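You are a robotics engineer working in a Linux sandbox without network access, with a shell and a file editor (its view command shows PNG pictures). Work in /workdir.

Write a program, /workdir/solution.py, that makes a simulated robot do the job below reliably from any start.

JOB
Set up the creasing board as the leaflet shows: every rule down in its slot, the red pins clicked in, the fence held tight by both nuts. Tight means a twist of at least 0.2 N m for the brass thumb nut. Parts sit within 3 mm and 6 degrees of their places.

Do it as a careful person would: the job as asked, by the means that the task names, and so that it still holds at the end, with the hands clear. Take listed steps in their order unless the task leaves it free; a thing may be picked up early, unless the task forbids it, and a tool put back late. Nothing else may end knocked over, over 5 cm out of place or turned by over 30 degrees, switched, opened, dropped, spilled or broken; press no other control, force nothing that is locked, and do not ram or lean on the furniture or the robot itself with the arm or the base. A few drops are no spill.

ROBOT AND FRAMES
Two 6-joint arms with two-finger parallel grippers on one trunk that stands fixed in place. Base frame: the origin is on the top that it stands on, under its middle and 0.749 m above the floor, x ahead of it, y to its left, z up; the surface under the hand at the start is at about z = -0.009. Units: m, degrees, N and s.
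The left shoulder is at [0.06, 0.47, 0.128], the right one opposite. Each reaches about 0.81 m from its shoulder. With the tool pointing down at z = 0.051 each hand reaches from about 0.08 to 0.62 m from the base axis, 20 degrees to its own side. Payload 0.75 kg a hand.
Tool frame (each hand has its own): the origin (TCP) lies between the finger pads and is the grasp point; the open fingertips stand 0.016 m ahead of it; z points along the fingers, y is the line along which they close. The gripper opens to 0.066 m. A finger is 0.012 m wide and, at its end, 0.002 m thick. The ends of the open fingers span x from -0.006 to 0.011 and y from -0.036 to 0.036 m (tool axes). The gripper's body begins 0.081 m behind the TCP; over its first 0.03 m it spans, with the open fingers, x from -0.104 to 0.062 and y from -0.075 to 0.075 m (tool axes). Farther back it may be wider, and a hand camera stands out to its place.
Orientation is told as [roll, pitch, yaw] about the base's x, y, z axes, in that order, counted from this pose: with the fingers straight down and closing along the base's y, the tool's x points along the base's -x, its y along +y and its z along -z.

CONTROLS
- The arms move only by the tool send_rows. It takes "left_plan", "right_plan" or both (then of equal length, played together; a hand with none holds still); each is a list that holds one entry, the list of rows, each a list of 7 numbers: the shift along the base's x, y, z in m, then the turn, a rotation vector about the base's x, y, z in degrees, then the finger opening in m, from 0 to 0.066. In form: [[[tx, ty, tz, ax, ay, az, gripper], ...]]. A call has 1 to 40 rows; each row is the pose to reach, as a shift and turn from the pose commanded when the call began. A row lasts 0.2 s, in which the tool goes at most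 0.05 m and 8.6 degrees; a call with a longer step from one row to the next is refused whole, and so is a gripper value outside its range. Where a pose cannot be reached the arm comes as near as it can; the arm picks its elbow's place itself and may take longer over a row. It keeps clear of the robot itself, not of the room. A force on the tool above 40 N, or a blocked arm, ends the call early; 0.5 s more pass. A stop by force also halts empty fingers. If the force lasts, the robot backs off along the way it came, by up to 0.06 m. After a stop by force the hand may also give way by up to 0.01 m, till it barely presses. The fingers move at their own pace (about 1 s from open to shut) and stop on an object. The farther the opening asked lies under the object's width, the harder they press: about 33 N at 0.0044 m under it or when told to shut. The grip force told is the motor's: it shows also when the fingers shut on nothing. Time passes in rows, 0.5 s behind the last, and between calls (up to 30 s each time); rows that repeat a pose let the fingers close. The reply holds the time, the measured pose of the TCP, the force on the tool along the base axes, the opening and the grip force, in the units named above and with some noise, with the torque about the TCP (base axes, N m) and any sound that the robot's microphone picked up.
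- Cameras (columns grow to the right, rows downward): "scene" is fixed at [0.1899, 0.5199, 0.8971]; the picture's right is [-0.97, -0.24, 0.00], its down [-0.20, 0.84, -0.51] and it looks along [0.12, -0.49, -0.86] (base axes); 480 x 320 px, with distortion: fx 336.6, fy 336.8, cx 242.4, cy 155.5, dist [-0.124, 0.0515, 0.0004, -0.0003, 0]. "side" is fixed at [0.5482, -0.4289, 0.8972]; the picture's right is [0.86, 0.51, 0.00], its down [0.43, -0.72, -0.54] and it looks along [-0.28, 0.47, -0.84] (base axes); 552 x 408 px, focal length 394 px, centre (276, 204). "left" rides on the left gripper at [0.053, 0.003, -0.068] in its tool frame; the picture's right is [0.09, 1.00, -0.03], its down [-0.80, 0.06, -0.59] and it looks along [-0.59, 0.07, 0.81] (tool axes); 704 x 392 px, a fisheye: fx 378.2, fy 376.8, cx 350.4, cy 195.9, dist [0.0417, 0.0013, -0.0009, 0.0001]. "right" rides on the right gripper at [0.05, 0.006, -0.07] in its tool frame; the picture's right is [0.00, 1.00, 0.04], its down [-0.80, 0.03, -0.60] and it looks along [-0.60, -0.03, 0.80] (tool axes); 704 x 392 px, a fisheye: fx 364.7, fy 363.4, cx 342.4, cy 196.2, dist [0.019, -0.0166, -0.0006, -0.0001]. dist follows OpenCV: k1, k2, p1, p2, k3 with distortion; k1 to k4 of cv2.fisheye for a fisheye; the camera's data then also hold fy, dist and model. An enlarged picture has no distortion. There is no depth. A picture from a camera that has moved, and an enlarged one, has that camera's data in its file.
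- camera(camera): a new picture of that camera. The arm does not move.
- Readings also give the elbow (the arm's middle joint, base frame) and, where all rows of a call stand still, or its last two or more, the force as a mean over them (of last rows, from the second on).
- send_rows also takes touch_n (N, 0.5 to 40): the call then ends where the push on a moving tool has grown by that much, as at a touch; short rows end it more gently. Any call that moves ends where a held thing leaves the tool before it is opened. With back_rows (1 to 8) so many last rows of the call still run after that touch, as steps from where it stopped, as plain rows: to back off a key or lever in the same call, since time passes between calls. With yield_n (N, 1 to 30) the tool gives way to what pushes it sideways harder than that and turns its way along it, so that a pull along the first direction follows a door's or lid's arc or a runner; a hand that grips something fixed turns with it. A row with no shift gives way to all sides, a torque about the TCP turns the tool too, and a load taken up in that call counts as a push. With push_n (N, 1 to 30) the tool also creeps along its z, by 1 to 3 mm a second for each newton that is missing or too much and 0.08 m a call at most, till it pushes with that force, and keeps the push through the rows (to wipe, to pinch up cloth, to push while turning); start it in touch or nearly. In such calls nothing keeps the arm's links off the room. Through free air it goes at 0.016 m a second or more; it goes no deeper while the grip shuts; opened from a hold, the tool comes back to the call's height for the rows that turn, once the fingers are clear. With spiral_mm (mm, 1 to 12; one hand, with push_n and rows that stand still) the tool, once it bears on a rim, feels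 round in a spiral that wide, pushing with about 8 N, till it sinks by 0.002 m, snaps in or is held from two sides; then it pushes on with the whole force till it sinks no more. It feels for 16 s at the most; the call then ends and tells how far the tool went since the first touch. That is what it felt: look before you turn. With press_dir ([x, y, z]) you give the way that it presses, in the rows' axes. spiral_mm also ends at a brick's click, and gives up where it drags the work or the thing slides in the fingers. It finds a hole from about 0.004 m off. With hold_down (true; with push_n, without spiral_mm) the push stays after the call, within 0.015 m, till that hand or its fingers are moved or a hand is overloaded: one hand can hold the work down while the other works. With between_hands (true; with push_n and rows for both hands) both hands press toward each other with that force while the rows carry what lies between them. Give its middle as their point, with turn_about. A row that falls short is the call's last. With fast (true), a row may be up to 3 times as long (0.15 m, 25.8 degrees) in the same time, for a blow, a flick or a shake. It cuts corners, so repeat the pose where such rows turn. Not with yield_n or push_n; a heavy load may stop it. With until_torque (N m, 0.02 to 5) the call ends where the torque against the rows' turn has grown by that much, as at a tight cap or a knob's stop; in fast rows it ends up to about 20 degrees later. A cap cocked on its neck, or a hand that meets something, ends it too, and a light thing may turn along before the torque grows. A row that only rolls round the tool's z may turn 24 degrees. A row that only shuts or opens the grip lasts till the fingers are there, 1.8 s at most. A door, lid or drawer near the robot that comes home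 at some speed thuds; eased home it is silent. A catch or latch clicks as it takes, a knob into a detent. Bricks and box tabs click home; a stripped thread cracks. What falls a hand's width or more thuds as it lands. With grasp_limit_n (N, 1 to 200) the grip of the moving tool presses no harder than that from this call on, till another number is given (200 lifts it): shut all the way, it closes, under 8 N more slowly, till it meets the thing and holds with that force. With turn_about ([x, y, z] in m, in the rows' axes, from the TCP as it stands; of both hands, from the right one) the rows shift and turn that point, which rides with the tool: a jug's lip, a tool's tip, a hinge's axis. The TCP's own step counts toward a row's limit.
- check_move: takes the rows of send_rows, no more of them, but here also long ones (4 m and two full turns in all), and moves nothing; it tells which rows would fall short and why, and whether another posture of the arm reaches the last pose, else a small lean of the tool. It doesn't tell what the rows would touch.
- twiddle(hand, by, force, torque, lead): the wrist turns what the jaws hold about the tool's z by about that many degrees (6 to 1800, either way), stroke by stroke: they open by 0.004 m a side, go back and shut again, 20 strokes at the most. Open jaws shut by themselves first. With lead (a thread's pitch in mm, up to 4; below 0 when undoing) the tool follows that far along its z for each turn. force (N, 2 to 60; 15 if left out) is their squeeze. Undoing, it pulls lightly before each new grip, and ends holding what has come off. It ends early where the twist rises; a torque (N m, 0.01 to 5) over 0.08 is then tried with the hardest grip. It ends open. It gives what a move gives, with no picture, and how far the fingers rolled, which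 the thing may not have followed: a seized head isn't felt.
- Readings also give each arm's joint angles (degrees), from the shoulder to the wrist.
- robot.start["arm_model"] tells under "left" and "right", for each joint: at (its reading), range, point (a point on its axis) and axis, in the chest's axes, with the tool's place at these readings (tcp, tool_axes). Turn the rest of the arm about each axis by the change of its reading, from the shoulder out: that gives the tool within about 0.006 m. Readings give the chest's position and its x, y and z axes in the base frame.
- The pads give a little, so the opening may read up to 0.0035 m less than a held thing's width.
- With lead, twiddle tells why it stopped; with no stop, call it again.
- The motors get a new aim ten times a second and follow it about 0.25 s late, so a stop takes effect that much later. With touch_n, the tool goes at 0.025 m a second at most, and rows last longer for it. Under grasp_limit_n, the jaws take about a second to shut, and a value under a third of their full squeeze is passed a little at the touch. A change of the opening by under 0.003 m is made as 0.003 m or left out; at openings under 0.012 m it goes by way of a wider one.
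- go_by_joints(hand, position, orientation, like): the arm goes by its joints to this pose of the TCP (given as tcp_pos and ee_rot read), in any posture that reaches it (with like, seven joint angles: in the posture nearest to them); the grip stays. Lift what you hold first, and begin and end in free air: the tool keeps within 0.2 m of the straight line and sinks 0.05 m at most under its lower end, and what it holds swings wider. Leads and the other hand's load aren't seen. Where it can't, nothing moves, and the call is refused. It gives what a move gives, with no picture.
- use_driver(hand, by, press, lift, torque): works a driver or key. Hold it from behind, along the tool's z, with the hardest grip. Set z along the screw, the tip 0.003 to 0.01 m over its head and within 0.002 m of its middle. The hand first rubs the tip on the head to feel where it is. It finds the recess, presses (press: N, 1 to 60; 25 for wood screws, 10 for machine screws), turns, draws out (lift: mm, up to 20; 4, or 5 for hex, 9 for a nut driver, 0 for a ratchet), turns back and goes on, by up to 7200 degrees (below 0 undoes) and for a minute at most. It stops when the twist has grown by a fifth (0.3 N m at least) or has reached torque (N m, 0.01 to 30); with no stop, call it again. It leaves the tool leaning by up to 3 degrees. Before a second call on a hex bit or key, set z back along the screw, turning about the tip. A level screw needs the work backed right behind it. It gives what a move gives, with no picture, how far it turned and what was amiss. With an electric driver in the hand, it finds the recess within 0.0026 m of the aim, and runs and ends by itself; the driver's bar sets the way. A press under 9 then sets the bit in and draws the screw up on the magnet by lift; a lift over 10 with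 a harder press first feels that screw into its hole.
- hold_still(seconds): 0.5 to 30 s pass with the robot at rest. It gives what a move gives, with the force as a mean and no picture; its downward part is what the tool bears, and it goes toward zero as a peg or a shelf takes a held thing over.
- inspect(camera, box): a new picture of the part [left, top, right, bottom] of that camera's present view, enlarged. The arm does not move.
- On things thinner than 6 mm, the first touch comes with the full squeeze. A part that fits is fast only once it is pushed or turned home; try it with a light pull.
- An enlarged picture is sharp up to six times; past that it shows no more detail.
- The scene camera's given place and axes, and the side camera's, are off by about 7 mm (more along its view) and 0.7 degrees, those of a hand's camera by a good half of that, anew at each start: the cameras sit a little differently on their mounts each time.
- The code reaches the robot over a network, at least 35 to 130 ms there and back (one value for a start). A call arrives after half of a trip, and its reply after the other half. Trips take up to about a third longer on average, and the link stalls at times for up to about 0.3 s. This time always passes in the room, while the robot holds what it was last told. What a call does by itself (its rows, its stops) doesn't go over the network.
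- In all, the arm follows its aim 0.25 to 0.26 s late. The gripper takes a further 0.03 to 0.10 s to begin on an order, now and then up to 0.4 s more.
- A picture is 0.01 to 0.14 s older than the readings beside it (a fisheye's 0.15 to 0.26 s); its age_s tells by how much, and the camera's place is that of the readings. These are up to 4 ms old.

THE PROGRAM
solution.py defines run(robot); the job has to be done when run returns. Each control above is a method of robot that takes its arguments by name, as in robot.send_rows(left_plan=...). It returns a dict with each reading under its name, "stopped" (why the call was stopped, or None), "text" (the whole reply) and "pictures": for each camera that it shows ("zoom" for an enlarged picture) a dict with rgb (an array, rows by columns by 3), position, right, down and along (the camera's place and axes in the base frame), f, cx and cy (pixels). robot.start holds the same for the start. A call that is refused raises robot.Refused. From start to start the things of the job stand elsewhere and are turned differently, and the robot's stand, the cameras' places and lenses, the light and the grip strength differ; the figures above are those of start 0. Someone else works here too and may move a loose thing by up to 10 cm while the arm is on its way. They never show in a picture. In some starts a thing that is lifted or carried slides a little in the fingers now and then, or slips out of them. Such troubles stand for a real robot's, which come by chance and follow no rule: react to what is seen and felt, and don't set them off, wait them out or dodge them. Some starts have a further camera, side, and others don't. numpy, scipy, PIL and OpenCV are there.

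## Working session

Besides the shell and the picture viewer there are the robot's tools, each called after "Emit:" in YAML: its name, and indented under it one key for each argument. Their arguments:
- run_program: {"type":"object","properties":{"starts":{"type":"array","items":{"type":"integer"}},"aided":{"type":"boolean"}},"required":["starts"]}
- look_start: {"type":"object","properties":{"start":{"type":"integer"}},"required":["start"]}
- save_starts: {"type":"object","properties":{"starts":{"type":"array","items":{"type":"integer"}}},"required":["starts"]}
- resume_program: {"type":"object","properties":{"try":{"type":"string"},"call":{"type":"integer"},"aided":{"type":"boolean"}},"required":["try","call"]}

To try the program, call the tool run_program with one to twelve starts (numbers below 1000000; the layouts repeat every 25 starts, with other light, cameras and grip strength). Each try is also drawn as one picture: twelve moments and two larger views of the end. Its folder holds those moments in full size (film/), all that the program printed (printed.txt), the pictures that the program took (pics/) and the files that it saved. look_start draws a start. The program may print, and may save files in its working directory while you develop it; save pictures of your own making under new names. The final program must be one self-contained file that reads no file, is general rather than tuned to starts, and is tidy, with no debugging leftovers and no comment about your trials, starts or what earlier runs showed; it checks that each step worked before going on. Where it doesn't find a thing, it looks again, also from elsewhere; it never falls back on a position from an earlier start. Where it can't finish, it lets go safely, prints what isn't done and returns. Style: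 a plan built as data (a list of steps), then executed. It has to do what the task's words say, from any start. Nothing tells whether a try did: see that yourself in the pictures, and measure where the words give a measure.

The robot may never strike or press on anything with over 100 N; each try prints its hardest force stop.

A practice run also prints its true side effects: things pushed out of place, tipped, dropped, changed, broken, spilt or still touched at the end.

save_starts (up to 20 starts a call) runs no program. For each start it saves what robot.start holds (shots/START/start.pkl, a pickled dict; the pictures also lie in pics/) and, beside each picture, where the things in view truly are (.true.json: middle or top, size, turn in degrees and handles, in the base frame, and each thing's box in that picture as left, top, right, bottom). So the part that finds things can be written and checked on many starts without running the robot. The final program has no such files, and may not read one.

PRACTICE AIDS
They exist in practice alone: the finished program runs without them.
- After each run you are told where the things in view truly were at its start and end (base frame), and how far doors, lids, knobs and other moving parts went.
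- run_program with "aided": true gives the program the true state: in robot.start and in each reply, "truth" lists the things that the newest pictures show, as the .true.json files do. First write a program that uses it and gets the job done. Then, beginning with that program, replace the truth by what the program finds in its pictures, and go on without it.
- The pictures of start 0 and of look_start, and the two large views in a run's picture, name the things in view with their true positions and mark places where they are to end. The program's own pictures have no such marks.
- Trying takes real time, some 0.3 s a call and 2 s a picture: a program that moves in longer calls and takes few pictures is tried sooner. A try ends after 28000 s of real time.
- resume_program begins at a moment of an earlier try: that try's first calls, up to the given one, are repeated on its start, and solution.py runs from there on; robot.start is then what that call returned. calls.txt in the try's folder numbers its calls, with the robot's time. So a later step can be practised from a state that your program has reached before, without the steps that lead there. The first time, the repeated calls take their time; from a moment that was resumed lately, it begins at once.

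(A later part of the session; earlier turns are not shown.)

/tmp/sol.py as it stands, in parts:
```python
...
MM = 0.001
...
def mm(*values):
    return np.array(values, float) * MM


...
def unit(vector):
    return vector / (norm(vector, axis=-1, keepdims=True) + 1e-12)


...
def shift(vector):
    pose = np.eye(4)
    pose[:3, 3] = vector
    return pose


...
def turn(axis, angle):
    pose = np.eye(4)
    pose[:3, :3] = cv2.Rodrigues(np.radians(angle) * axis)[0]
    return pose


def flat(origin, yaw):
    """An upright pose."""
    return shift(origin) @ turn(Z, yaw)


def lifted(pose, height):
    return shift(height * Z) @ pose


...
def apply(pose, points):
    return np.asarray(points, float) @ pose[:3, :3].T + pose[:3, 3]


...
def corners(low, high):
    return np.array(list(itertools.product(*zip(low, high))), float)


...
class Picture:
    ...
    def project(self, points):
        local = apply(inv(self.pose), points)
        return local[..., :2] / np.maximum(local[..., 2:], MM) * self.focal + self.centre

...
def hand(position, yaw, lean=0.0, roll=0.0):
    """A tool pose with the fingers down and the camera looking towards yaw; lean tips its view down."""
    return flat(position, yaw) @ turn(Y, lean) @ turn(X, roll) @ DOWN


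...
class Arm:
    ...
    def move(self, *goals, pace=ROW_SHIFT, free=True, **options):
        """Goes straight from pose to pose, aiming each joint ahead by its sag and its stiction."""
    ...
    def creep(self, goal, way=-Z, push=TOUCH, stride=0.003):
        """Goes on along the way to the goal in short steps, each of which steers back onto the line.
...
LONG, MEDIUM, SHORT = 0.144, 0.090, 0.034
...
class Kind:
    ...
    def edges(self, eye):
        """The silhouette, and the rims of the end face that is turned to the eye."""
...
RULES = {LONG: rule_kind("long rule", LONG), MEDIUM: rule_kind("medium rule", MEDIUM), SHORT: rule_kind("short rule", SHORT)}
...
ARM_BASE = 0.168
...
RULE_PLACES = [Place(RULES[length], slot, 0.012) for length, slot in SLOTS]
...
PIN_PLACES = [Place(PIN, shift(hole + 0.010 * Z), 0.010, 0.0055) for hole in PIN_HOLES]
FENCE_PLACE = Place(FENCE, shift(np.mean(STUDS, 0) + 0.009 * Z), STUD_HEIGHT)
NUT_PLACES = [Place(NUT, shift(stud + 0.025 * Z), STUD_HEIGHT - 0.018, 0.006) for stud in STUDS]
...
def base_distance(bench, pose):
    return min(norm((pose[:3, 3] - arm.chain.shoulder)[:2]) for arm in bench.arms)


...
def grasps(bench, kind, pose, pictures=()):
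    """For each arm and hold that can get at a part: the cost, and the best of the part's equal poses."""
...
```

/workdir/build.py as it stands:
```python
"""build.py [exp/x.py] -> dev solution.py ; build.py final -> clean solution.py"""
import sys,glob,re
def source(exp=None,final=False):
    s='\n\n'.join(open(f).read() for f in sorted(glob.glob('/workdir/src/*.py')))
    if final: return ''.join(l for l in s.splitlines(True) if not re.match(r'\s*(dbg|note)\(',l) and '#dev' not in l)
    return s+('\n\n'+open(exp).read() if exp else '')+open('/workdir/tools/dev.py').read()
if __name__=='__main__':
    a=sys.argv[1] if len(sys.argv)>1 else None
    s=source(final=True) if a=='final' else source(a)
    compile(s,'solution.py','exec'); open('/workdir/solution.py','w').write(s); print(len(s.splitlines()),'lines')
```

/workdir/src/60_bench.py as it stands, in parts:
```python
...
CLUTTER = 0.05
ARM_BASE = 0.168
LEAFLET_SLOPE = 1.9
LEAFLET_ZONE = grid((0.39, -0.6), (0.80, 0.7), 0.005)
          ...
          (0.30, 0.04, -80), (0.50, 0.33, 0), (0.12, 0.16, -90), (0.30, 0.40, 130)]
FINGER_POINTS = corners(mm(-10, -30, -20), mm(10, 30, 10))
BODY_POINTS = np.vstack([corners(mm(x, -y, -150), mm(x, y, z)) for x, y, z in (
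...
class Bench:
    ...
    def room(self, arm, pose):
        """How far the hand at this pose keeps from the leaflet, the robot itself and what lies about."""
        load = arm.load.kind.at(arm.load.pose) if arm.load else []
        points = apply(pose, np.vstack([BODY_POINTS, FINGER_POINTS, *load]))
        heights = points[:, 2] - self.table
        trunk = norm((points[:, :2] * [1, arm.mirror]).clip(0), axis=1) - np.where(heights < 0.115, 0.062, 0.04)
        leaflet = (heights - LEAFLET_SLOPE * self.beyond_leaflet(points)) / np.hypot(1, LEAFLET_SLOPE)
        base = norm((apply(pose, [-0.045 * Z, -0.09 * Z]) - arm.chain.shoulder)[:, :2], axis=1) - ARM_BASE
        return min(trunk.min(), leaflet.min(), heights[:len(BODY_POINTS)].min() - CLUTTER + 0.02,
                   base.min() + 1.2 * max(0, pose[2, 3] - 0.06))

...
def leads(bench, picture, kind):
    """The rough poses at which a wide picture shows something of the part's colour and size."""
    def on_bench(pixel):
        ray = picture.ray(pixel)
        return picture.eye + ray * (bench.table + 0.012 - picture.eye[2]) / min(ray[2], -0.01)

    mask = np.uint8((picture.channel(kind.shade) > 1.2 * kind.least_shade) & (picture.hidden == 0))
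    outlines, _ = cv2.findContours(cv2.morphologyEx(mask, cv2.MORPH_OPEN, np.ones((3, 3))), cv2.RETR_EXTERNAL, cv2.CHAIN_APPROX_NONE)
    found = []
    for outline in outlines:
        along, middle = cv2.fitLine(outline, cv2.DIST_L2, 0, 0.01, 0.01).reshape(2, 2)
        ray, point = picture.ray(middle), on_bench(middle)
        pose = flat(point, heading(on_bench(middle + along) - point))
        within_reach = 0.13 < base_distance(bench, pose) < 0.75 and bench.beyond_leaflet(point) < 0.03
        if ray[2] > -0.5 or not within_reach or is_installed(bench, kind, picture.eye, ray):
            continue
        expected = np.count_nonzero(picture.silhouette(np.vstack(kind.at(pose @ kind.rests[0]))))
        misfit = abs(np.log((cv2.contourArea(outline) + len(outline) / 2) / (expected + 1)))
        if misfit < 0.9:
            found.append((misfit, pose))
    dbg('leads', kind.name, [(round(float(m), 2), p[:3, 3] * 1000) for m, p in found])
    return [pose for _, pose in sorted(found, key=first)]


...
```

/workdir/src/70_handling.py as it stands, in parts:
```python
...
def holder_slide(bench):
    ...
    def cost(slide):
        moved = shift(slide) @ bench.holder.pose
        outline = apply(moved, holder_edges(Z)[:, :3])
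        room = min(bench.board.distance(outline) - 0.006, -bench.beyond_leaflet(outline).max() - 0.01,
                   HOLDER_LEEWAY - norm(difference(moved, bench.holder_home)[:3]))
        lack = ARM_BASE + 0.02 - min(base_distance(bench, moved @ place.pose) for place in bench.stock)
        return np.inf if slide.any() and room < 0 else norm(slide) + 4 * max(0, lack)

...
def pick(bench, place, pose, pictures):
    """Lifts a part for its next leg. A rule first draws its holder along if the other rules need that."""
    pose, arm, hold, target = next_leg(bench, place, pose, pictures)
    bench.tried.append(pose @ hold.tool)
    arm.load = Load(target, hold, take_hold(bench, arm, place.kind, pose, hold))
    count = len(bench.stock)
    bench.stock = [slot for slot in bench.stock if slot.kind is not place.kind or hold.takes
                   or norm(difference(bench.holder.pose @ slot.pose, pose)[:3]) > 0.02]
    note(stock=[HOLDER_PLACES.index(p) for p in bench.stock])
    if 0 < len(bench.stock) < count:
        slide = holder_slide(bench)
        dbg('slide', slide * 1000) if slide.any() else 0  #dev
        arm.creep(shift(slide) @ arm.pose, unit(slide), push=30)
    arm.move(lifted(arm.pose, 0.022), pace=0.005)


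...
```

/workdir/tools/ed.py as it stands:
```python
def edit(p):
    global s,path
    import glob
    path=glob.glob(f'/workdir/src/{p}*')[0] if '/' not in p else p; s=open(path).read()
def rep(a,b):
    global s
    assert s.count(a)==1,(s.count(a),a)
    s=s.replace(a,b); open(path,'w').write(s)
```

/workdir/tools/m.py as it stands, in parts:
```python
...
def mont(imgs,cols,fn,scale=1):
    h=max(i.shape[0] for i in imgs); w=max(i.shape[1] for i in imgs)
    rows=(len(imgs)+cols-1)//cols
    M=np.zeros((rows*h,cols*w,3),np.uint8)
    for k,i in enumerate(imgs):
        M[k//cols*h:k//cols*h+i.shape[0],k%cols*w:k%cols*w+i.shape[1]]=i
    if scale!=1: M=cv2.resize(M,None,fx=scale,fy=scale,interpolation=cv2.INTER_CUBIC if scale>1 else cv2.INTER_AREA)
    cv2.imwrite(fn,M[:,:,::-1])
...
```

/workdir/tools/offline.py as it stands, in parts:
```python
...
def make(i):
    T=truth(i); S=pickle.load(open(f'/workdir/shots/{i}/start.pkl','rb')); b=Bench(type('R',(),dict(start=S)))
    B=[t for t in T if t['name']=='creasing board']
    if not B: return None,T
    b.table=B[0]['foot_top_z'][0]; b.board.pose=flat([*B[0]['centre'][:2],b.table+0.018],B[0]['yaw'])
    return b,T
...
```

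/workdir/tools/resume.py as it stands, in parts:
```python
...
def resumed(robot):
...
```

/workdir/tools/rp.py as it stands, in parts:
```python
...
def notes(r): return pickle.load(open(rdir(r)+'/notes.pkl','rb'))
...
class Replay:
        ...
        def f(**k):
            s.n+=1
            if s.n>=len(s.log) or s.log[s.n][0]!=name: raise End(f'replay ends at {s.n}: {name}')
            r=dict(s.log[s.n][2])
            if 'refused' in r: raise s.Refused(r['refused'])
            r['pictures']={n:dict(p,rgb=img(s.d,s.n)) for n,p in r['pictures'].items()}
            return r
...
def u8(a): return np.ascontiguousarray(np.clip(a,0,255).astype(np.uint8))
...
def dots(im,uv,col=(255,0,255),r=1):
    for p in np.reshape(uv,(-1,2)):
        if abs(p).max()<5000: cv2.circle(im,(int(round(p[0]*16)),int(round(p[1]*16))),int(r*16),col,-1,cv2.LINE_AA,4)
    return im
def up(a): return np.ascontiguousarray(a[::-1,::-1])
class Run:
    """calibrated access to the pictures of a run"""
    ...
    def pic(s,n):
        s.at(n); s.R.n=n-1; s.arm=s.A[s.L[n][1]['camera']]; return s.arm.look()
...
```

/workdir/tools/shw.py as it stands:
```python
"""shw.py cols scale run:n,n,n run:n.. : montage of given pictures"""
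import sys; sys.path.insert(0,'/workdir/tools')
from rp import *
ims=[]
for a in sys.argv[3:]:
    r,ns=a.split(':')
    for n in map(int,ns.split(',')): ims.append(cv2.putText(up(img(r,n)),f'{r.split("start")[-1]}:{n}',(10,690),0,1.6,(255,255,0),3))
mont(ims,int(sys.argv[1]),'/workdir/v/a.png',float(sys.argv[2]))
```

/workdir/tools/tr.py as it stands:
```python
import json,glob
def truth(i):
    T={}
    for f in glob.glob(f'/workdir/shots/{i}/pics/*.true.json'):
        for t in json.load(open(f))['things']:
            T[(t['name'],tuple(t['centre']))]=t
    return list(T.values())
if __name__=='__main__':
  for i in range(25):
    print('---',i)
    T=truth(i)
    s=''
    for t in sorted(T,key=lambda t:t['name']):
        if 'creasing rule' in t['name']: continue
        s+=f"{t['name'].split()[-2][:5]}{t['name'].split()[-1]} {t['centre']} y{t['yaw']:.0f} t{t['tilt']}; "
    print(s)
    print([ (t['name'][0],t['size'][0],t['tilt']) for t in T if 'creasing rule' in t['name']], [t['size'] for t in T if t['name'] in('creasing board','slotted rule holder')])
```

```bash
cd /workdir/tools && python3 - <<'E'
from tr import truth
for i in range(25): 
  T=truth(i); print(i,len(T),[ (v['name'],[round(x*1000) for x in v['centre'][:2]],[round(x*1000) for x in v['size']]) for v in T if not any(w in v['name'] for w in('rule','board','fence','side pin','nut'))])
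E
```

```text
0 16 [('pin holder', [373, -257], [50, 100, 18])]
1 16 [('pin holder', [391, -229], [50, 100, 18])]
2 0 []
3 16 []
4 16 [('pin holder', [397, -166], [50, 100, 18])]
5 16 [('pin holder', [355, -263], [50, 100, 18])]
6 16 [('pin holder', [394, -186], [50, 100, 18])]
7 16 [('pin holder', [411, -177], [50, 100, 18])]
8 16 [('pin holder', [367, -123], [50, 100, 18])]
9 16 [('brown cocoa cake', [364, -447], [35, 35, 41]), ('yellow cherry cake', [427, -443], [35, 35, 42])]
10 16 [('pin holder', [360, -229], [50, 100, 18])]
11 16 [('pin holder', [401, -228], [50, 100, 18])]
12 16 [('yellow cherry cake', [396, -477], [35, 35, 42]), ('yellow cherry cake', [396, -414], [35, 35, 42])]
13 16 [('pin holder', [455, -193], [50, 100, 18])]
14 0 []
15 16 [('pin holder', [414, -241], [50, 100, 18])]
16 16 [('pin holder', [325, -146], [50, 100, 18])]
17 16 [('pin holder', [310, -100], [50, 100, 18])]
18 16 [('pin holder', [413, -202], [50, 100, 18])]
19 16 [('pin holder', [358, -140], [50, 100, 18])]
20 16 [('pin holder', [380, -233], [50, 100, 18])]
21 16 [('pin holder', [380, -225], [50, 100, 18])]
22 16 [('pin holder', [396, -183], [50, 100, 18])]
23 16 [('brown cocoa cake', [370, -445], [35, 35, 41]), ('yellow cherry cake', [435, -438], [35, 35, 42])]
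24 16 [('pin holder', [388, -210], [50, 100, 18])]
```

Emit:
save_starts:
  starts: [2,14]

```text
shots/2: start.pkl, 
shots/14: start.pkl, 
```

```bash
cd /workdir
cd tools && cat > _h.py <<'E'
"""feasibility map after a helper move"""
from offline import *
rng=np.random.default_rng(0); bad=[]; n={}
def rect(t,m=0): return ((t['centre'][0]*1000,t['centre'][1]*1000),(t['size'][0]*1000+m,t['size'][1]*1000+m),t['yaw'])
for i in map(int,sys.argv[1:]):
    b,T=make(i)
    if b is None: continue
    b.filled=list(RULE_PLACES)
    for name,places in (('red side pin',PIN_PLACES),('blue fence bar',[FENCE_PLACE]*2),('brass thumb nut',NUT_PLACES)):
        things=[t for t in T if t['name']==name]*2
        for place,t in zip(places,things):
            for k in range(12):
                a,d=rng.uniform(0,2*np.pi),rng.uniform(0.04,0.1); u=dict(t,centre=np.array(t['centre'])+[d*np.cos(a),d*np.sin(a),0])
                if any(cv2.rotatedRectangleIntersection(rect(u,10),rect(o))[0] for o in T if o is not t and ('board' in o['name'] or 'holder' in o['name'])): continue
                P=flat(u['centre'],t['yaw'])@turn(X,90 if t['tilt']==90 else 0)
                if base_distance(b,P)<0.12: continue
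                n[name]=n.get(name,0)+1
                if not grasps(b,place.kind,P): bad.append((i,name,(P[:2,3]*1000).round(),t['yaw'],round(base_distance(b,P)*1000)))
for x in bad: print(*x)
print(n,len(bad))
E
(python3 _h.py 0 1 2 3 4 5 6 7 8 9 10 11 12 > /tmp/h1.txt &  python3 _h.py 13 14 15 16 17 18 19 20 21 22 23 24 > /tmp/h2.txt; wait); cat /tmp/h1.txt /tmp/h2.txt
```

```text
1 brass thumb nut [ 118. -343.] -36.0 139
3 brass thumb nut [ 34. -73.] -7.0 398
3 brass thumb nut [-39. -76.] -7.0 406
3 brass thumb nut [ -3. -76.] -7.0 400
{'red side pin': 238, 'blue fence bar': 168, 'brass thumb nut': 268} 4
16 brass thumb nut [ -1. -64.] -75.0 410
19 brass thumb nut [ 35. -75.] 138.0 395
{'red side pin': 196, 'blue fence bar': 140, 'brass thumb nut': 252} 2
```

```bash
cd /workdir/tools && cat > _b.py <<'E'
from rp import *
Q=[n for n in notes('024_start14') if 'probe' in n]
A=np.array([n['probe'] for n in Q]); A=A[(A[:,4]>0.075)]
T=np.array([flat(0*X,b)@hand([r-0.0015,0,z],yaw,lean) for b,z,yaw,lean,r in A])
np.set_printoptions(suppress=True,precision=0,linewidth=200)
def old(P): return norm(apply(P,[-0.045*Z,-0.09*Z])[:,:2],axis=1).min()-0.168+1.2*max(0,P[2,3]-0.06)
F=np.array([mm(0,y,z) for y,z in((-42,0),(42,0),(-42,-90),(42,-90),(0,-200))])
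def new(P): return (norm(apply(P,F)[:,:2],axis=1)-[.13,.13,.13,.13,.15]).min()+1.2*max(0,P[2,3]-0.06)
def new2(P): return (norm(apply(P,F)[:,:2],axis=1)-0.128+0.09*F[:,2]).min()+1.2*max(0,P[2,3]-0.07)
for f in(old,new,new2):
    e=np.array([f(P) for P in T])*1000
    for m in (A[:,1]<0.06,A[:,1]>0.06): print(f.__name__,np.percentile(e[m],[0,1,5,25,50,75,95,99,100]))
E
python3 _b.py
```

```text
old [-40. -37. -29.  -8.   0.   6.  17.  22.  23.]
old [-54. -46. -27.  -9.  -0.   9.  24.  33.  39.]
new [-51. -40. -17.  -6.  -1.   5.  12.  18.  20.]
new [-89. -62. -25.  -6.   3.  11.  26.  33.  35.]
new2 [-47. -36. -15.  -7.  -2.   4.  11.  13.  16.]
new2 [-97. -70. -38. -18. -10.  -1.  15.  23.  25.]
```

```bash
cd /workdir/tools && cat ed.py; python3 - <<'E'
from ed import *
edit('60')
rep('''ARM_BASE = 0.168
''','''ARM_BASE = 0.128
''')
rep('''FINGER_POINTS = corners(''','''HAND_FLANKS = np.array([mm(0, y, z) for y, z in ((-42, 0), (42, 0), (-42, -90), (42, -90), (0, -200))])
FINGER_POINTS = corners(''')
rep('''norm((apply(pose, [-0.045 * Z, -0.09 * Z]) - arm.chain.shoulder)[:, :2], axis=1) - ARM_BASE
''','''norm((apply(pose, HAND_FLANKS) - arm.chain.shoulder)[:, :2], axis=1) - ARM_BASE + 0.09 * HAND_FLANKS[:, 2]
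''')
rep('pose[2, 3] - 0.06))','pose[2, 3] - 0.07))')
rep('within_reach = 0.13 <','within_reach = 0.11 <')
edit('70')
rep('lack = ARM_BASE + 0.02 -','lack = ARM_BASE + 0.06 -')
rep('''        arm.creep(shift(slide) @ arm.pose, unit(slide), push=30)
''','''        arm.creep(shift(slide) @ arm.pose, unit(slide), push=30)
        bench.holder.pose = shift(slide) @ bench.holder.pose
''')
E
echo 6; awk '$1>=628 && $1<=709' ../runs/028_start6/dbg.txt | cut -c1-150; echo 13;  grep -v creep ../runs/028_start13/dbg.txt | awk '$1>=660 && $1<=1037' | cut -c1-120 | grep -v "track board"
```

```text
def edit(p):
    global s,path
    import glob
    path=glob.glob(f'/workdir/src/{p}*')[0] if '/' not in p else p; s=open(path).read()
def rep(a,b):
    global s
    assert s.count(a)==1,(s.count(a),a)
    s=s.replace(a,b); open(path,'w').write(s)
6
 628 stereo red pin [1.67 0.71] 0.75 [391.64 223.32  28.99] tilt 0.41
 628 height red pin -0.19
 628 STEP fence
 633 leads fence [(0.26, array([325.33, -63.27,  12.6 ]))]
 637 stereo fence [1.84 1.07 1.74 1.1 ] 0.87 [338.61 -63.67   9.45] tilt 0.41
 637 height fence inf
 637 leg 32.55 left 2 place
 641 hover 71 0.72 [ 0.48 -1.03  0.03 -0.   -0.   -0.15]
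 645    creep 5 [0.44 1.2  0.12 0.06 0.13 0.  ] owed 2.44 [ 1.9 -5.2  2.5]
 648    creep 4 [ 0.99  0.26  1.4  -0.16 -0.06  0.33] owed 0.00 [  7.6 -15.9  -0.4]
 649 close 23.60 [ 0.78 -0.56  1.36 -0.25 -0.06 -0.02]
 651    STOP stopped in row 3 (left hand): the force on the tool passed its limit at 40 N (the readings are from after the stop); the commanded pose i
 651 TROUBLE the left arm: stopped in row 3 (left hand): the force on the tool passed its limit at 40 N (the readings are from after the stop); the co
 656 load 23.60 67 0.82 [-0.48  0.12 -1.97  0.65  0.08  0.2 ]
 657 track board 15 1.00 [-0.25 -0.16 -0.   -0.    0.   -0.03]
 661    creep 5 [-0.35 -0.06  2.86 -0.21 -0.05 -0.08] owed 0.00 [ 6.8 -5.1 -0.3]
 671    creep 11 [ -0.2    0.14 -21.39   0.11  -0.22   0.07] owed 4.59 [ 0.8  0.1 10. ]
 671 INSERT fence 0 17.39
 674 load 23.60 67 0.82 [ 0.83 -0.07 -0.11  0.02  0.2  -0.06]
 675 track board 15 1.00 [0.24 0.27 0.   0.   0.   0.  ]
 683    creep 9 [ 1.    0.02 -0.69  0.1  -0.01  0.25] owed 4.66 [-8.7  6.9 -1.6]
 699    creep 17 [-0.38 -0.25 -3.41  0.1   0.26 -0.04] owed 4.44 [-2.8  4.2  7.1]
 699 INSERT fence 1 -0.59
 705 track board 80 0.96 [-0.1   0.11  0.07 -0.    0.01  0.03]
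 709 stereo fence [1.56 1.13 1.45 1.02] 0.69 [464.08 100.79  27.37] tilt 0.17
 709 height fence -0.26
 709 STEP thumb nut
13
 660 stereo red pin [1.62 0.75] 0.71 [338.79  22.52  20.  ] tilt 0.18
 660 height red pin -0.18
 660 STEP fence
 665 leads fence [(0.77, array([294.75, -54.86,   4.13]))]
 669 stereo fence [1.63 1.29 1.54 1.25] 0.72 [334.12 -45.86   1.19] tilt 3.82
 669 height fence inf
 669 leg 12.00 left 0 place
 673 hover 77 0.80 [ 0.49  0.48  0.01  0.01 -0.01 -0.01]
 682 close 23.50 [-0.04  0.64 -3.81 -0.33 -0.03  0.18]
 685 load 23.50 57 0.78 [ 0.09 -0.12 -0.47 -0.14 -0.29 -0.11]
 702 INSERT fence 0 17.52
 705 load 23.50 57 0.78 [-0.17 -0.01 -0.07 -0.05 -0.16  0.13]
 721 INSERT fence 1 17.52
 724 load 23.50 57 0.78 [-0.02 -0.24  0.14  0.16  0.01 -0.01]
 737 INSERT fence 2 26.62
 740 load 23.50 57 0.78 [ 0.22  0.15  0.09 -0.43 -0.05  0.03]
 756 INSERT fence 3 17.69
 759 load 23.50 56 0.77 [-0.22  0.02 -0.17  0.02 -0.1   0.01]
 773 INSERT fence 4 26.53
 776 load 23.50 56 0.77 [-0.02  0.19  0.17 -0.2  -0.   -0.02]
 789 INSERT fence 5 26.59
 792 load 23.50 61 0.79 [ 0.45  0.23 -0.12  0.35 -0.15  0.04]
 805 INSERT fence 6 26.76
 808 load 23.50 57 0.78 [-0.27 -0.21  0.15  0.01 -0.09 -0.04]
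 822 INSERT fence 7 17.69
 825 load 23.50 61 0.79 [ 0.36  0.05 -0.28  0.05  0.13  0.11]
 836 INSERT fence 8 26.51
 839 load 23.50 59 0.79 [ 1.13 -0.04 -0.08  0.24  0.42 -0.03]
 852 INSERT fence 9 26.20
 855 load 23.50 55 0.76 [-1.26  0.01  0.4  -0.16 -0.11  0.01]
 869 INSERT fence 10 26.70
 872 load 23.50 59 0.79 [ 1.28 -0.16 -0.64  0.26  0.25  0.07]
 885 INSERT fence 11 26.22
 908 TROUBLE the fence does not go into its place
 920 stereo fence [1.43 1.21 1.33 1.03] 0.76 [293.21 109.79  35.23] tilt 2.59
 920 height fence inf
 920 leg 1.41 left 0 place
 922 hover 76 0.79 [-0.19  0.79 -0.15  0.   -0.01 -0.05]
 932 close 23.50 [-1.27  0.94 -1.79 -0.28 -0.13 -0.46]
 935 load 23.50 60 0.79 [ 0.29 -0.18 -1.11 -0.15 -0.64  0.79]
 951 INSERT fence 0 17.49
 954 load 23.50 62 0.82 [-0.22  0.18  0.14 -0.56 -0.32 -0.23]
 966 INSERT fence 1 25.93
 969 load 23.50 61 0.76 [ 0.06  0.17 -0.11  0.23 -0.26 -0.08]
 985 INSERT fence 2 17.32
 988 load 23.50 60 0.77 [ 1.28 -0.05 -0.26  0.07 -0.05 -0.02]
1001 INSERT fence 3 26.13
1004 load 23.50 57 0.76 [-1.35 -0.3   0.11  0.15 -0.42 -0.08]
1027 INSERT fence 4 -0.71
1037 stereo fence [1.65 1.13 1.55 1.03] 0.77 [160.98 109.3   18.45] tilt 0.39
1037 height fence -0.03
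1037 STEP thumb nut
```

```bash
cd /workdir/tools && for d in ../runs/02[0-8]*; do echo -n "$(basename $d): "; grep INSERT $d/dbg.txt | awk '{k=$3; n=$(NF-1); v=$NF; if (n==0) printf "| %s ", substr(k,1,1); printf "%.0f ", v} END {print ""}'; done; python3 - <<'E'
from rp import *
np.set_printoptions(suppress=True,precision=1,linewidth=200)
for r,ns in (('028_start6',(671,699)),('028_start13',(702,1027))):
  for n in notes(r):
    if 'trail' in n and n['n'] in ns: print(r,n['n']); print(n['trail'][3:])
E
python3 shw.py 3 0.7 028_start13:705,706,1035
```

```text
020_start0: -0 6 2 3 -0 0 0 12 0 0 6 5 -0 6 0 3 
020_start13: 0 -0 0 -0 -1 0 -1 -0 4 8 -0 7 -0 6 
020_start14: 1 -0 0 0 11 -0 -0 -0 6 4 -0 28 27 27 27 27 27 27 27 6 0 10 6 
020_start2: 12 1 -0 2 -0 2 0 -0 1 -0 2 4 27 27 26 27 26 27 27 27 -0 6 -0 9 11 9 6 
020_start22: 0 0 0 -0 0 1 0 -0 2 6 5 -1 26 26 26 26 26 26 23 0 27 26 26 27 26 26 26 26 41 5 
020_start5: 6 0 -0 0 12 0 12 1 11 0 0 -0 6 5 -0 6 6 
021_start13: 
022_start14: 
023_start14: 
024_start14: 
025_start0: 
025_start15: 
025_start19: | l -0 | l -0 | m 11 -0 | m 8 7 5 5 5 | m 0 | s 0 | s -0 | s -0 | s -0 | r 4 | r 4 | r 5 | r 6 | r 4 | r 3 | f -0 | t 6 | t 6 
025_start21: | l -0 | l -0 | m 1 | m -0 | s 1 | s 0 | s 11 11 11 -1 | s -0 | r 6 | r 4 | f -1 | f -1 | t 5 
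026_start0: | l -0 
027_start0: | l -1 
028_start1: | l -0 | l -0 | m 0 | m 11 -1 | s 0 | s 8 | s 12 13 13 5 13 5 | s 12 -0 | s -0 | s -0 | r 7 | r 5 | f -1 | f -0 | t 6 | t -1 | t 6 
028_start10: | l 0 | l -0 | m -0 | m -0 | s 0 | s 13 13 12 3 | s 11 -0 | s -0 | r 1 | r 3 | f -1 | f 25 -1 | t 6 | t -1 | t 6 
028_start13: | l -0 | l -0 | m -0 | m 0 | s -0 | s -0 | s -0 | s -0 | r 4 | r 3 | f 18 18 27 18 27 27 27 18 27 26 27 26 | f 17 26 17 26 -1 | t 6 | t -0 | t 6 
028_start14: | l -0 | l 6 6 -1 | m 0 | m 0 | s 0 | s 4 4 | s -0 | s 0 | r 6 | r 6 | f -0 | f 2 | t 6 
028_start15: | l 0 | l -0 | m -0 | m 0 | s 1 | s -0 | s 12 0 | s -0 | r 6 | r 6 | f 18 0 | t 8 8 9 6 | t -1 | t 9 5 
028_start2: | l 6 6 6 6 5 | l 6 6 4 5 6 | l 11 6 1 | l 3 | m 1 | m 4 4 9 6 4 | s -0 | s 1 | s 0 | s 0 | s 0 | r 7 | r 5 | f 26 27 27 -0 | t 6 | t 8 6 
028_start21: | l -1 | l 11 0 | m 0 | m -0 | s -0 | s 0 | s -0 | s 11 -0 | r 7 | r 6 | f -1 | f 17 -1 | t 6 | t 8 6 
028_start6: | l 1 | l 0 | m -0 | m -0 | s 3 | s -0 | s -0 | s -0 | r 3 | r 6 | f 17 -1 | t 8 5 | t -0 | t 6 
028_start6 671
[[ -0.2   0.4 -33.4   0.2   0.3   0.1   3.6  -3.2   0.7   2.8]
 [ -0.4   0.3 -31.2   0.2   0.4   0.1   3.5  -2.1   0.7   2.5]
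 [  0.3   0.1 -29.7   0.2   0.3   0.1  -3.4   2.8  -0.6   3. ]
 [ -0.4   0.3 -29.1   0.2   0.4   0.1   1.1   0.4   2.    4.2]
 [  0.6   0.1 -24.4   0.1  -0.2  -0.   -5.5   5.1  -0.4   0.8]
 [  0.6   0.2 -23.    0.1  -0.2   0.1   0.2  -0.3   2.9   2.1]
 [ -0.2   0.1 -21.4   0.1  -0.2   0.1   0.9   0.1   4.7   2.7]
 [ -0.2   0.1 -21.4   0.1  -0.2   0.1   0.8   0.1  10.    4.6]]
028_start6 699
[[ -0.    0.9 -35.    0.    0.   -0.2  -7.    5.1  -2.2   0. ]
 [ -0.2   1.2 -34.6   0.    0.   -0.2  -0.1  -0.3   0.8   2.6]
 [  1.2   0.  -30.8  -0.1  -0.1   0.3   1.2  -1.4   0.5   0.8]
 [ -0.6  -0.2 -28.5   0.1   0.2  -0.1   0.2   1.3   1.9   1.1]
 [ -0.2  -0.6 -25.5   0.    0.2  -0.2   1.3  -1.6   2.1   0.7]
 [ -0.5  -0.3 -22.4   0.2   0.3  -0.2  -0.3  -0.8   1.5   0.3]
 [  0.6  -1.6 -18.1  -0.3  -0.2  -0.1  -6.9   6.3  -0.9   0. ]
 [  0.6  -1.7 -14.5  -0.5  -0.4  -0.   -9.4   7.6  -1.2   0. ]
 [ -0.6  -0.6 -12.3   0.   -0.1   0.1   0.8   0.    2.1   0.8]
 [ -0.6  -0.5 -10.2   0.2  -0.2  -0.   -0.2   1.7   2.8   1.3]
 [ -0.8  -0.4  -8.1   0.3  -0.2  -0.    0.1   0.9   2.4   1.7]
 [ -0.6  -0.3  -4.    0.1   0.3  -0.    0.5   0.9   2.2   0. ]
 [ -0.4  -0.3  -3.4   0.1   0.3  -0.   -5.8   5.6   2.    2.4]
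 [ -0.4  -0.3  -3.4   0.1   0.3  -0.   -2.8   4.2   7.1   4.4]]
028_start13 702
[[  1.1   1.2 -35.    0.1  -0.1   0.3   0.1  -0.6   2.1   1.3]
 [  1.1   0.1 -31.2   0.3  -0.1   0.   -0.3  -2.1   1.8   0. ]
 [  0.1  -0.4 -28.2  -0.1   0.1   0.2  -0.9  -0.6   1.7   0. ]
 [ -0.    0.1 -25.5  -0.1   0.1   0.1   1.2  -1.2   1.7   0.3]
 [ -0.6  -0.5 -22.1  -0.2  -0.1  -0.1   0.2  -1.4   3.8   0. ]
 [ -0.7   0.2 -21.5   0.   -0.1  -0.1   0.4  -1.3   9.7   2.4]]
028_start13 1027
[[ -0.7  -0.6 -33.8  -0.2   0.1  -0.6   0.5  -1.2   2.2   0. ]
 [ -0.2  -0.3 -31.2  -0.1   0.1  -0.3   0.3  -1.6   1.4   0.4]
 [ -0.5   0.4 -30.3   0.2   0.2  -0.2  -1.   -1.5   5.8   2.4]
 [  0.7  -0.2 -25.6   0.   -0.1   0.4  -0.2  -1.7   1.8   0. ]
 [  0.6   0.  -22.3   0.1  -0.1   0.2   0.1  -1.5   2.    0. ]
 [  0.5   0.8 -19.7   0.2  -0.1   0.    0.3  -2.1   2.2   0.4]
 [  0.5   0.3 -15.7   0.2  -0.1   0.1   0.6  -2.3   2.    0. ]
 [  0.3  -0.1 -13.6  -0.1  -0.1  -0.    0.5  -1.8   3.4   0.9]
 [  0.5   0.3  -9.6  -0.1   0.   -0.   -0.5  -2.1   2.3   0. ]
 [  0.4  -0.   -7.1  -0.1   0.   -0.    0.5  -1.6   2.2   0.5]
 [  0.4   0.5  -4.3  -0.1   0.1   0.    0.7  -1.9   2.2   0.5]
 [  0.2   0.5  -3.3  -0.    0.1   0.    0.7  -2.9  10.8   2.3]]
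```

View /workdir/v/a.png

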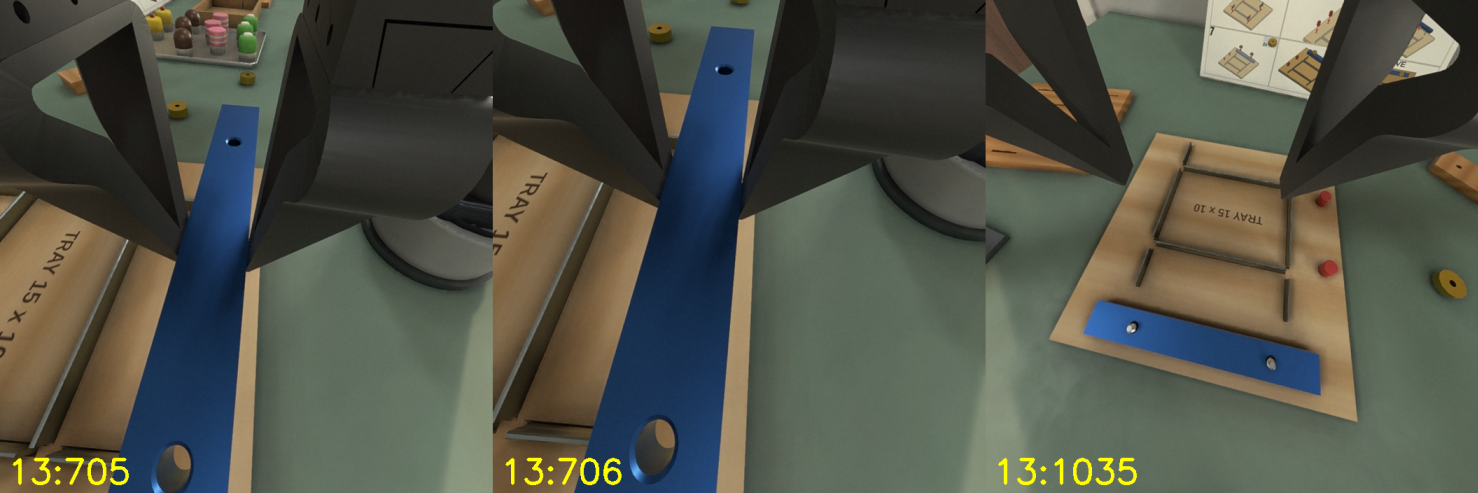

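```bash
cd /workdir/tools && grep -v creep ../runs/028_start2/dbg.txt | awk '$1>=20 && $1<=383' | grep -v "view\|track" | cut -c1-170; python3 - <<'E'
from rp import *
R=Run('028_start2'); ims=[]
for n in R.N:
    if 'load' in n and n['n']<383:
        p=R.pic(n['n']); k=RULES[LONG]; im=u8(p.rgb); dots(im,p.project(apply(n['pose'],k.edges(apply(inv(n['pose']),p.eye))[:,:3])),r=1.5); ims.append(cv2.putText(up(im)[:,220:484].copy(),str(n['n']),(10,690),0,1.2,(255,255,0),2))
mont([ims[i] for i in (0,1,4,5,6,10,13)],7,'/workdir/v/a.png',1.0)
E
```

```text
  24 fingers left 94 0.98 [-0.56 -0.05  1.47  0.39 -0.11  0.24]
  24 worst 3.93
  26 fingers left 92 0.99 [-0.13 -0.05 -0.24  0.28 -0.07 -0.16]
  26 worst 3.97
  26 errors [ 0.09 -0.    0.07 -0.22 -0.38  0.  ] [ 0.01  0.13  0.56 -4.15  2.17 -0.09] [ 1.71  2.14  2.44 -0.05  0.24  0.15] [348.12  26.01  12.96  97.62]
  30 find_board [(165, 1.0), (134, 0.83)] [378.74  33.63  16.57] 98.17 2.14
  34 stiction right [0.16 0.81 0.26 0.19 0.22 0.21]
  36 find_board [(142, 0.78), (128, 0.7)] [364.99  36.88  13.16] 98.21 0.37
  50 fingers right 95 0.99 [-0.3  -0.02  0.8  -0.28 -0.03 -0.62]
  50 worst 3.98
  52 fingers right 92 0.98 [ 0.07 -0.01 -0.32 -0.18  0.04  0.09]
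  52 worst 3.98
  52 errors [-2.6  -2.26 -0.53  0.21 -0.33 -0.07] [-0.36  0.48  0.09  1.72  0.93 -1.09] [ 3.1   2.03 -0.27  0.17  0.05  0.33] [361.5   35.44  13.47  99.03]
  62 rediscover rule holder 93 1.00 [275.67 321.68  11.64] -110.44
  68 crest long rule 30.447084 0.50 [ 1.4  -1.5  -2.25]
  68 STEP long rule
  74 crest long rule 27.59231 0.30 [ 1.4 -1.5 -1.5]
  74 height long rule inf
  74 leg 7.98 left 0 place
  76 crest long rule 28.885746 -0.30 [ 1.4 -3.  -3. ]
  86 close 1.10 [-0.09  1.68 -1.42 -0.52 -0.13 -0.05]
  86 slide [ 0. -4.  0.]
 106 INSERT long rule 0 5.69
 124 INSERT long rule 1 5.73
 143 INSERT long rule 2 5.61
 161 INSERT long rule 3 5.58
 183 INSERT long rule 4 5.38
 193 crest long rule 24.472458 -0.10 [-0.2  10.5  -2.25]
 193 height long rule 11.56
 193 leg 10.68 left 0 place
 195 crest long rule 27.582619 -4.00 [-0.2   1.5   8.25]
 204 close 1.10 [-1.89  0.35 -2.77  0.05 -0.27 -0.01]
 221 INSERT long rule 0 5.82
 237 INSERT long rule 1 5.73
 258 INSERT long rule 2 4.23
 275 INSERT long rule 3 5.36
 296 INSERT long rule 4 5.78
 306 crest long rule 25.031328 -0.50 [-0.2 10.5 -3. ]
 306 height long rule 11.56
 306 leg 10.80 left 0 place
 308 crest long rule 27.266603 -4.00 [-0.2 -3.   9. ]
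 318 close 1.10 [-1.56  0.23 -2.3  -0.25 -0.07  0.09]
 332 INSERT long rule 0 11.19
 355 INSERT long rule 1 5.53
 373 INSERT long rule 2 0.81
 383 crest long rule 24.679853 0.10 [ 0.6  -1.5  -0.75]
 383 height long rule 0.00
 383 STEP long ruleTraceback (most recent call last):
  File "<stdin>", line 6, in <module>
IndexError: list index out of range
```

View /workdir/v/a.png

```text
The path /workdir/v/a.png does not exist. Please provide a valid path.
```

```bash
cd /workdir/tools && python3 - <<'E'
from rp import *
R=Run('028_start2'); ims=[]
for n in R.N:
    if 'load' in n and n['n']<383:
        p=R.pic(n['n']); k=RULES[LONG]; im=u8(p.rgb); dots(im,p.project(apply(n['pose'],k.edges(apply(inv(n['pose']),p.eye))[:,:3])),r=1.5); ims.append(cv2.putText(up(im)[:,220:484].copy(),str(n['n']),(10,690),0,1.2,(255,255,0),2))
mont([ims[i] for i in (0,1,4,5,6,10,12)],7,'/workdir/v/a.png',1.0)
np.set_printoptions(suppress=True,precision=1,linewidth=200)
for n in R.N:
    if 'trail' in n and n['n'] in (106,124,143,161,373): print(n['n']); print(n['trail'][-6:])
E
```

```text
106
[[ -0.5   0.2 -17.    0.1   0.2   0.    1.2  -1.1   4.2   0.8]
 [ -0.8   0.8 -15.4   0.2   0.3   0.    2.   -1.6   5.3   1.8]
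 [ -0.4   0.6 -13.8   0.3   0.1  -0.1   1.5  -2.2   5.4   2.5]
 [  0.1   0.5 -10.9   0.3   0.1  -0.1   3.   -2.6   6.3   1.6]
 [  0.1   0.4  -9.7   0.2  -0.   -0.1  -4.6   6.2   5.9   2.8]
 [  0.    0.4  -9.7   0.2  -0.   -0.1   1.3  -1.7  11.7   4.7]]
124
[[ -1.1   1.1 -20.6   0.4   0.1   0.1   1.5  -1.4   2.4   2.7]
 [ -0.7   0.9 -16.8   0.4   0.1   0.    3.5  -3.9   2.4   0.7]
 [ -0.3   0.6 -15.3   0.1   0.4  -0.3   1.1  -1.7   2.4   2. ]
 [ -0.2   0.6 -13.    0.1   0.2  -0.2  -2.2   3.1   2.4   1.9]
 [ -0.    0.8 -10.8   0.1   0.2  -0.1   1.4  -1.5   3.2   2. ]
 [ -0.1   0.6  -9.7   0.1   0.2  -0.    4.6  -5.9   9.9   3.1]]
143
[[  0.2  -1.1 -19.8   0.1   0.1   0.   -3.1   4.   -0.7   5.4]
 [ -0.4  -0.4 -19.8   0.3   0.2  -0.1  -7.6   8.4   1.2   6.3]
 [ -0.1  -0.1 -16.1   0.2   0.1  -0.2 -10.   10.7   0.7   3. ]
 [ -0.2   1.4 -13.7   0.3   0.1  -0.1 -11.4  11.7  -0.9   2.4]
 [ -0.3   2.4 -12.5   0.3   0.2  -0.    0.9  -2.1   3.8   3.3]
 [ -0.2   2.3  -9.6   0.4   0.3   0.    9.8 -11.8   9.4   2.1]]
161
[[ -0.4  -0.2 -22.8   0.    0.    0.1   1.7  -1.3   3.8   1.9]
 [ -0.   -0.5 -18.7  -0.1   0.    0.    1.9  -2.    3.3   0. ]
 [ -0.3  -0.7 -16.4  -0.1   0.   -0.    1.5  -1.8   3.4   0.7]
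 [ -0.1   0.2 -13.2  -0.1   0.   -0.    0.5  -0.7   3.6   0.2]
 [  0.2   0.5 -10.1  -0.1   0.    0.    2.6  -2.    3.5   0. ]
 [  0.2   1.2  -9.6   0.1   0.2   0.    2.7  -3.4   9.    2.5]]
373
[[ -0.5   0.9 -16.1   0.2  -0.    0.1   0.4  -1.4   4.1   1. ]
 [  0.    0.1 -12.6  -0.1  -0.1   0.   -1.7   1.3   2.2   0.1]
 [  0.1  -0.5  -8.7  -0.2  -0.1   0.1   1.5  -1.4   3.7   0. ]
 [  0.1  -0.6  -8.1  -0.3  -0.1   0.1  -5.9   5.8   4.5   2.4]
 [ -0.2   0.2  -4.8   0.    0.2   0.1   4.9  -7.2  11.9   1.2]
 [ -0.2   0.2  -4.8   0.    0.2   0.   -0.1   0.7  10.8   3.7]]
```

View /workdir/v/a.png

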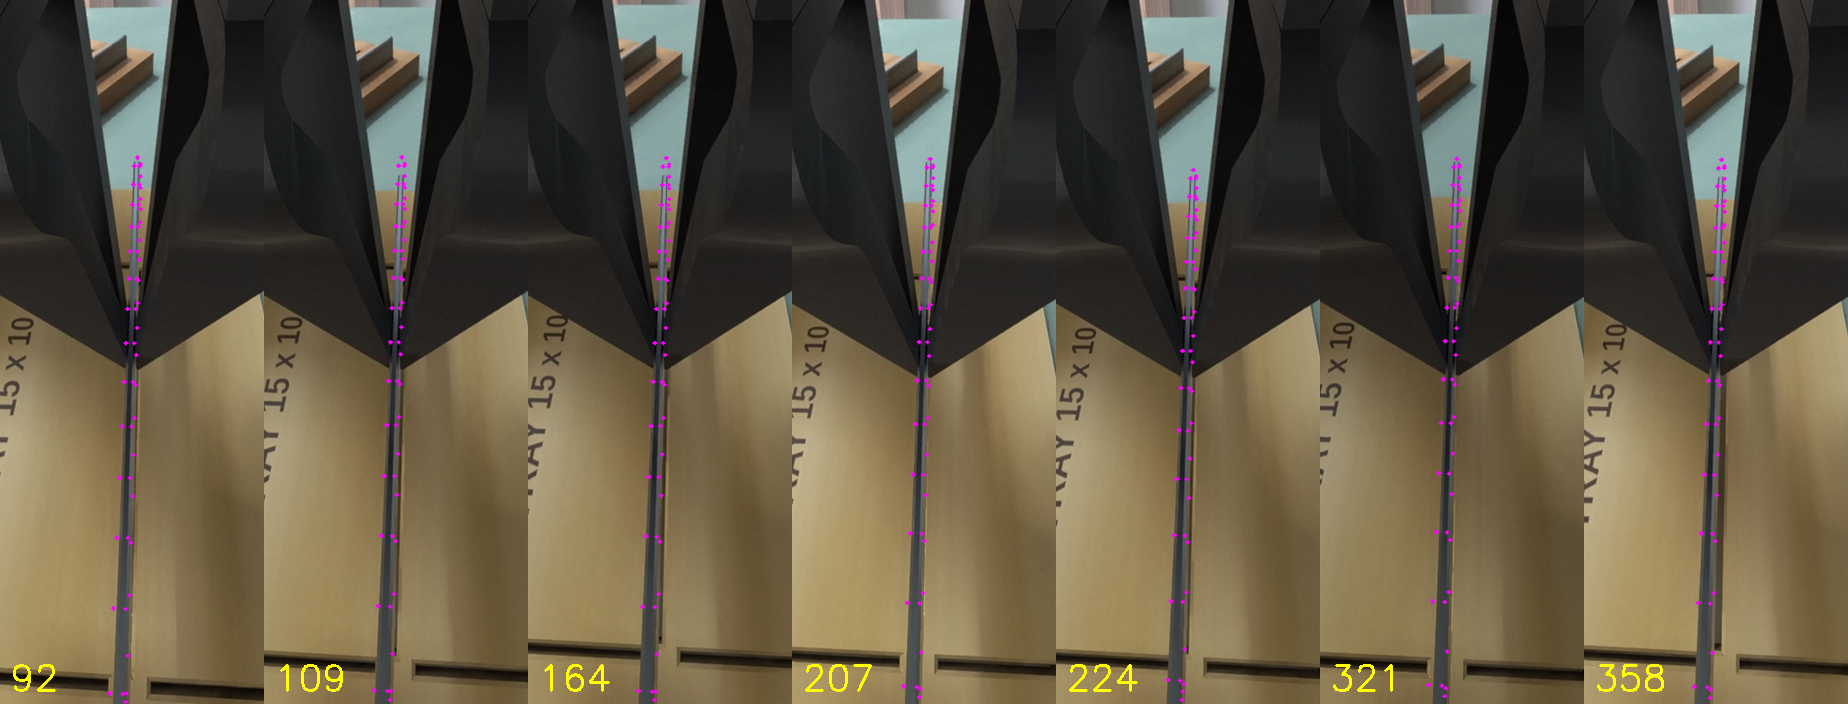

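```bash
cd /workdir && cat tools/dev.py | head -60; cat > exp/wig.py <<'E'
def experiment(robot):
    bench=resumed(robot); arm=bench.arms[0]; goal=lifted(arm.pose,-0.0215); rng=np.random.default_rng(0)
    for k in range(14):
        g=shift(np.r_[rng.uniform(-1,1,2)*MM*(k>0),0])@goal
        lefts=[arm.creep(g)*1000]
        if 19<lefts[0]<24:
            for push in (14,20,27):
                if lefts[-1]>15: lefts.append(arm.creep(lifted(g,0.012),push=push,stride=0.002)*1000+12)
        if lefts[-1]<15: goal=lifted(arm.pose,-lefts[-1]/1000)
        print(k,np.round(lefts,1))
        arm.move(lifted(arm.pose,0.027-min(lefts[-1],24)/1000),pace=0.004)
E
python3 tools/resume.py exp/wig.py 028_start13 702
```

```text
# ---- development recorder
import pickle as _pickle, traceback as _tb
class Rec:
    def __init__(s, robot):
        s.r = robot; s.Refused = robot.Refused; s.start = robot.start; s.n = 0; s.log = [('start', {}, robot.start)]
    def __getattr__(s, name):
        def f(**k):
            s.n += 1
            try: r = getattr(s.r, name)(**k)
            except s.Refused as e:
                s.log.append((name, k, dict(refused=str(e)))); dbg('REFUSED', name, e); raise
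            c = dict(r); c['pictures'] = {n: {a: b for a, b in p.items() if a != 'rgb'} for n, p in (r.get('pictures') or {}).items()}
            s.log.append((name, k, c))
            extra = {a: b for a, b in r.items() if a not in s.start and a != 'truth' and 'joints allow' not in a and 'mean force' not in a and 'stop' not in a and b is not None}
            if extra and name not in ('inspect', 'camera'): dbg('   !', str(extra)[:300])
            if r.get('stopped'): dbg('   STOP', r['stopped'])
            return r
        return f
_REC = None; _LINES = []; _NOTES = []
np.set_printoptions(precision=2, suppress=True, linewidth=200)
def dbg(*a):
    line = '%4d ' % (_REC.n if _REC else 0) + ' '.join('%.2f' % x if isinstance(x, float) else str(x) for x in a); _LINES.append(line)
    if globals().get('ECHO'): print(line)
def note(**k): _NOTES.append(dict(k, n=_REC.n if _REC else 0))
def six(v): return np.r_[v[:3] * 1000, v[3:]]
_run = globals().get('experiment') or run
def run(robot):
    global _REC
    _REC = Rec(robot); t0 = time.process_time()
    try: _run(_REC)
    except Exception:
        dbg(_tb.format_exc()); print(_tb.format_exc()[-600:])
    finally:
        dbg('cpu', time.process_time() - t0)
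        if not globals().get('ECHO'):
            _pickle.dump(_REC.log, open('log.pkl', 'wb')); _pickle.dump(_NOTES, open('notes.pkl', 'wb')); open('dbg.txt', 'w').write('\n'.join(_LINES) + '\n')
ok 1990
```

Emit:
resume_program:
  try: "028_start13"
  call: 702
  aided: true

```text
start 13: the program ran to its end; ended at 1055 s after 167 calls; force stops 0; side effects: crease fence is still touched; picture: runs/030_start13/film.png
truly, at the start (base frame, m): creasing board middle [0.259, 0.124, 0.014], turned 99.0 degrees; long creasing rule middle [0.388, 0.46, 0.011], turned 105.0 degrees; long creasing rule middle [0.355, 0.451, 0.011], turned 105.0 degrees; medium creasing rule middle [0.315, 0.471, 0.011], turned 105.0 degrees; medium creasing rule middle [0.298, 0.404, 0.011], turned 105.0 degrees; short creasing rule middle [0.338, 0.384, 0.011], turned 105.0 degrees; short creasing rule middle [0.274, 0.491, 0.011], turned 105.0 degrees; short creasing rule middle [0.246, 0.463, 0.011], turned 105.0 degrees; short creasing rule middle [0.267, 0.385, 0.011], turned 105.0 degrees; blue fence bar middle [0.331, -0.048, 0.001], turned 15.0 degrees; red side pin middle [0.434, -0.127, -0.001], turned 19.0 degrees; brass thumb nut middle [0.294, -0.129, -0.001], turned -151.0 degrees; red side pin middle [0.458, -0.042, -0.001], turned 111.0 degrees; brass thumb nut middle [0.226, -0.262, -0.001], turned -27.0 degrees; pin holder middle [0.455, -0.193, 0.001], turned -30.0 degrees; slotted rule holder middle [0.322, 0.442, 0.0], turned -75.0 degrees
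truly, at the end (base frame, m): creasing board middle [0.259, 0.124, 0.014], turned 99.0 degrees; long creasing rule middle [0.328, 0.135, 0.01], turned 99.0 degrees; long creasing rule middle [0.23, 0.12, 0.01], turned 99.0 degrees; medium creasing rule middle [0.268, 0.201, 0.01], turned -171.0 degrees; medium creasing rule middle [0.291, 0.053, 0.01], turned -171.0 degrees; short creasing rule middle [0.341, 0.213, 0.01], turned -171.0 degrees; short creasing rule middle [0.363, 0.064, 0.01], turned -171.0 degrees; short creasing rule middle [0.217, 0.042, 0.01], turned -171.0 degrees; short creasing rule middle [0.194, 0.19, 0.01], turned -171.0 degrees; blue fence bar middle [0.16, 0.109, 0.049], turned 98.0 degrees; red side pin middle [0.257, 0.008, 0.015], turned -157.0 degrees; brass thumb nut middle [0.294, -0.129, -0.001], turned -151.0 degrees; red side pin middle [0.336, 0.02, 0.015], turned 116.0 degrees; brass thumb nut middle [0.226, -0.262, -0.001], turned -27.0 degrees; green coconut cake middle [0.27, -0.427, 0.016], turned 95.0 degrees; green coconut cake middle [0.249, -0.357, 0.016], turned 102.0 degrees
0 [21.5 21.5 21.4 21.4]
1 [21.5 21.4 21.4 15.5]
2 [24.6]
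3 [24.6]
4 [24.6]
5 [2.2]
6 [24.6]
7 [24.4]
8 [20.2 20.2 20.1 12.5]
9 [23.3 23.1 14.5]
10 [23.5 23.4 23.4 23.3]
11 [23.2 23.2 23.1 23.1]
12 [14.4]
13 [23.4 23.3 23.2 21.9]
```

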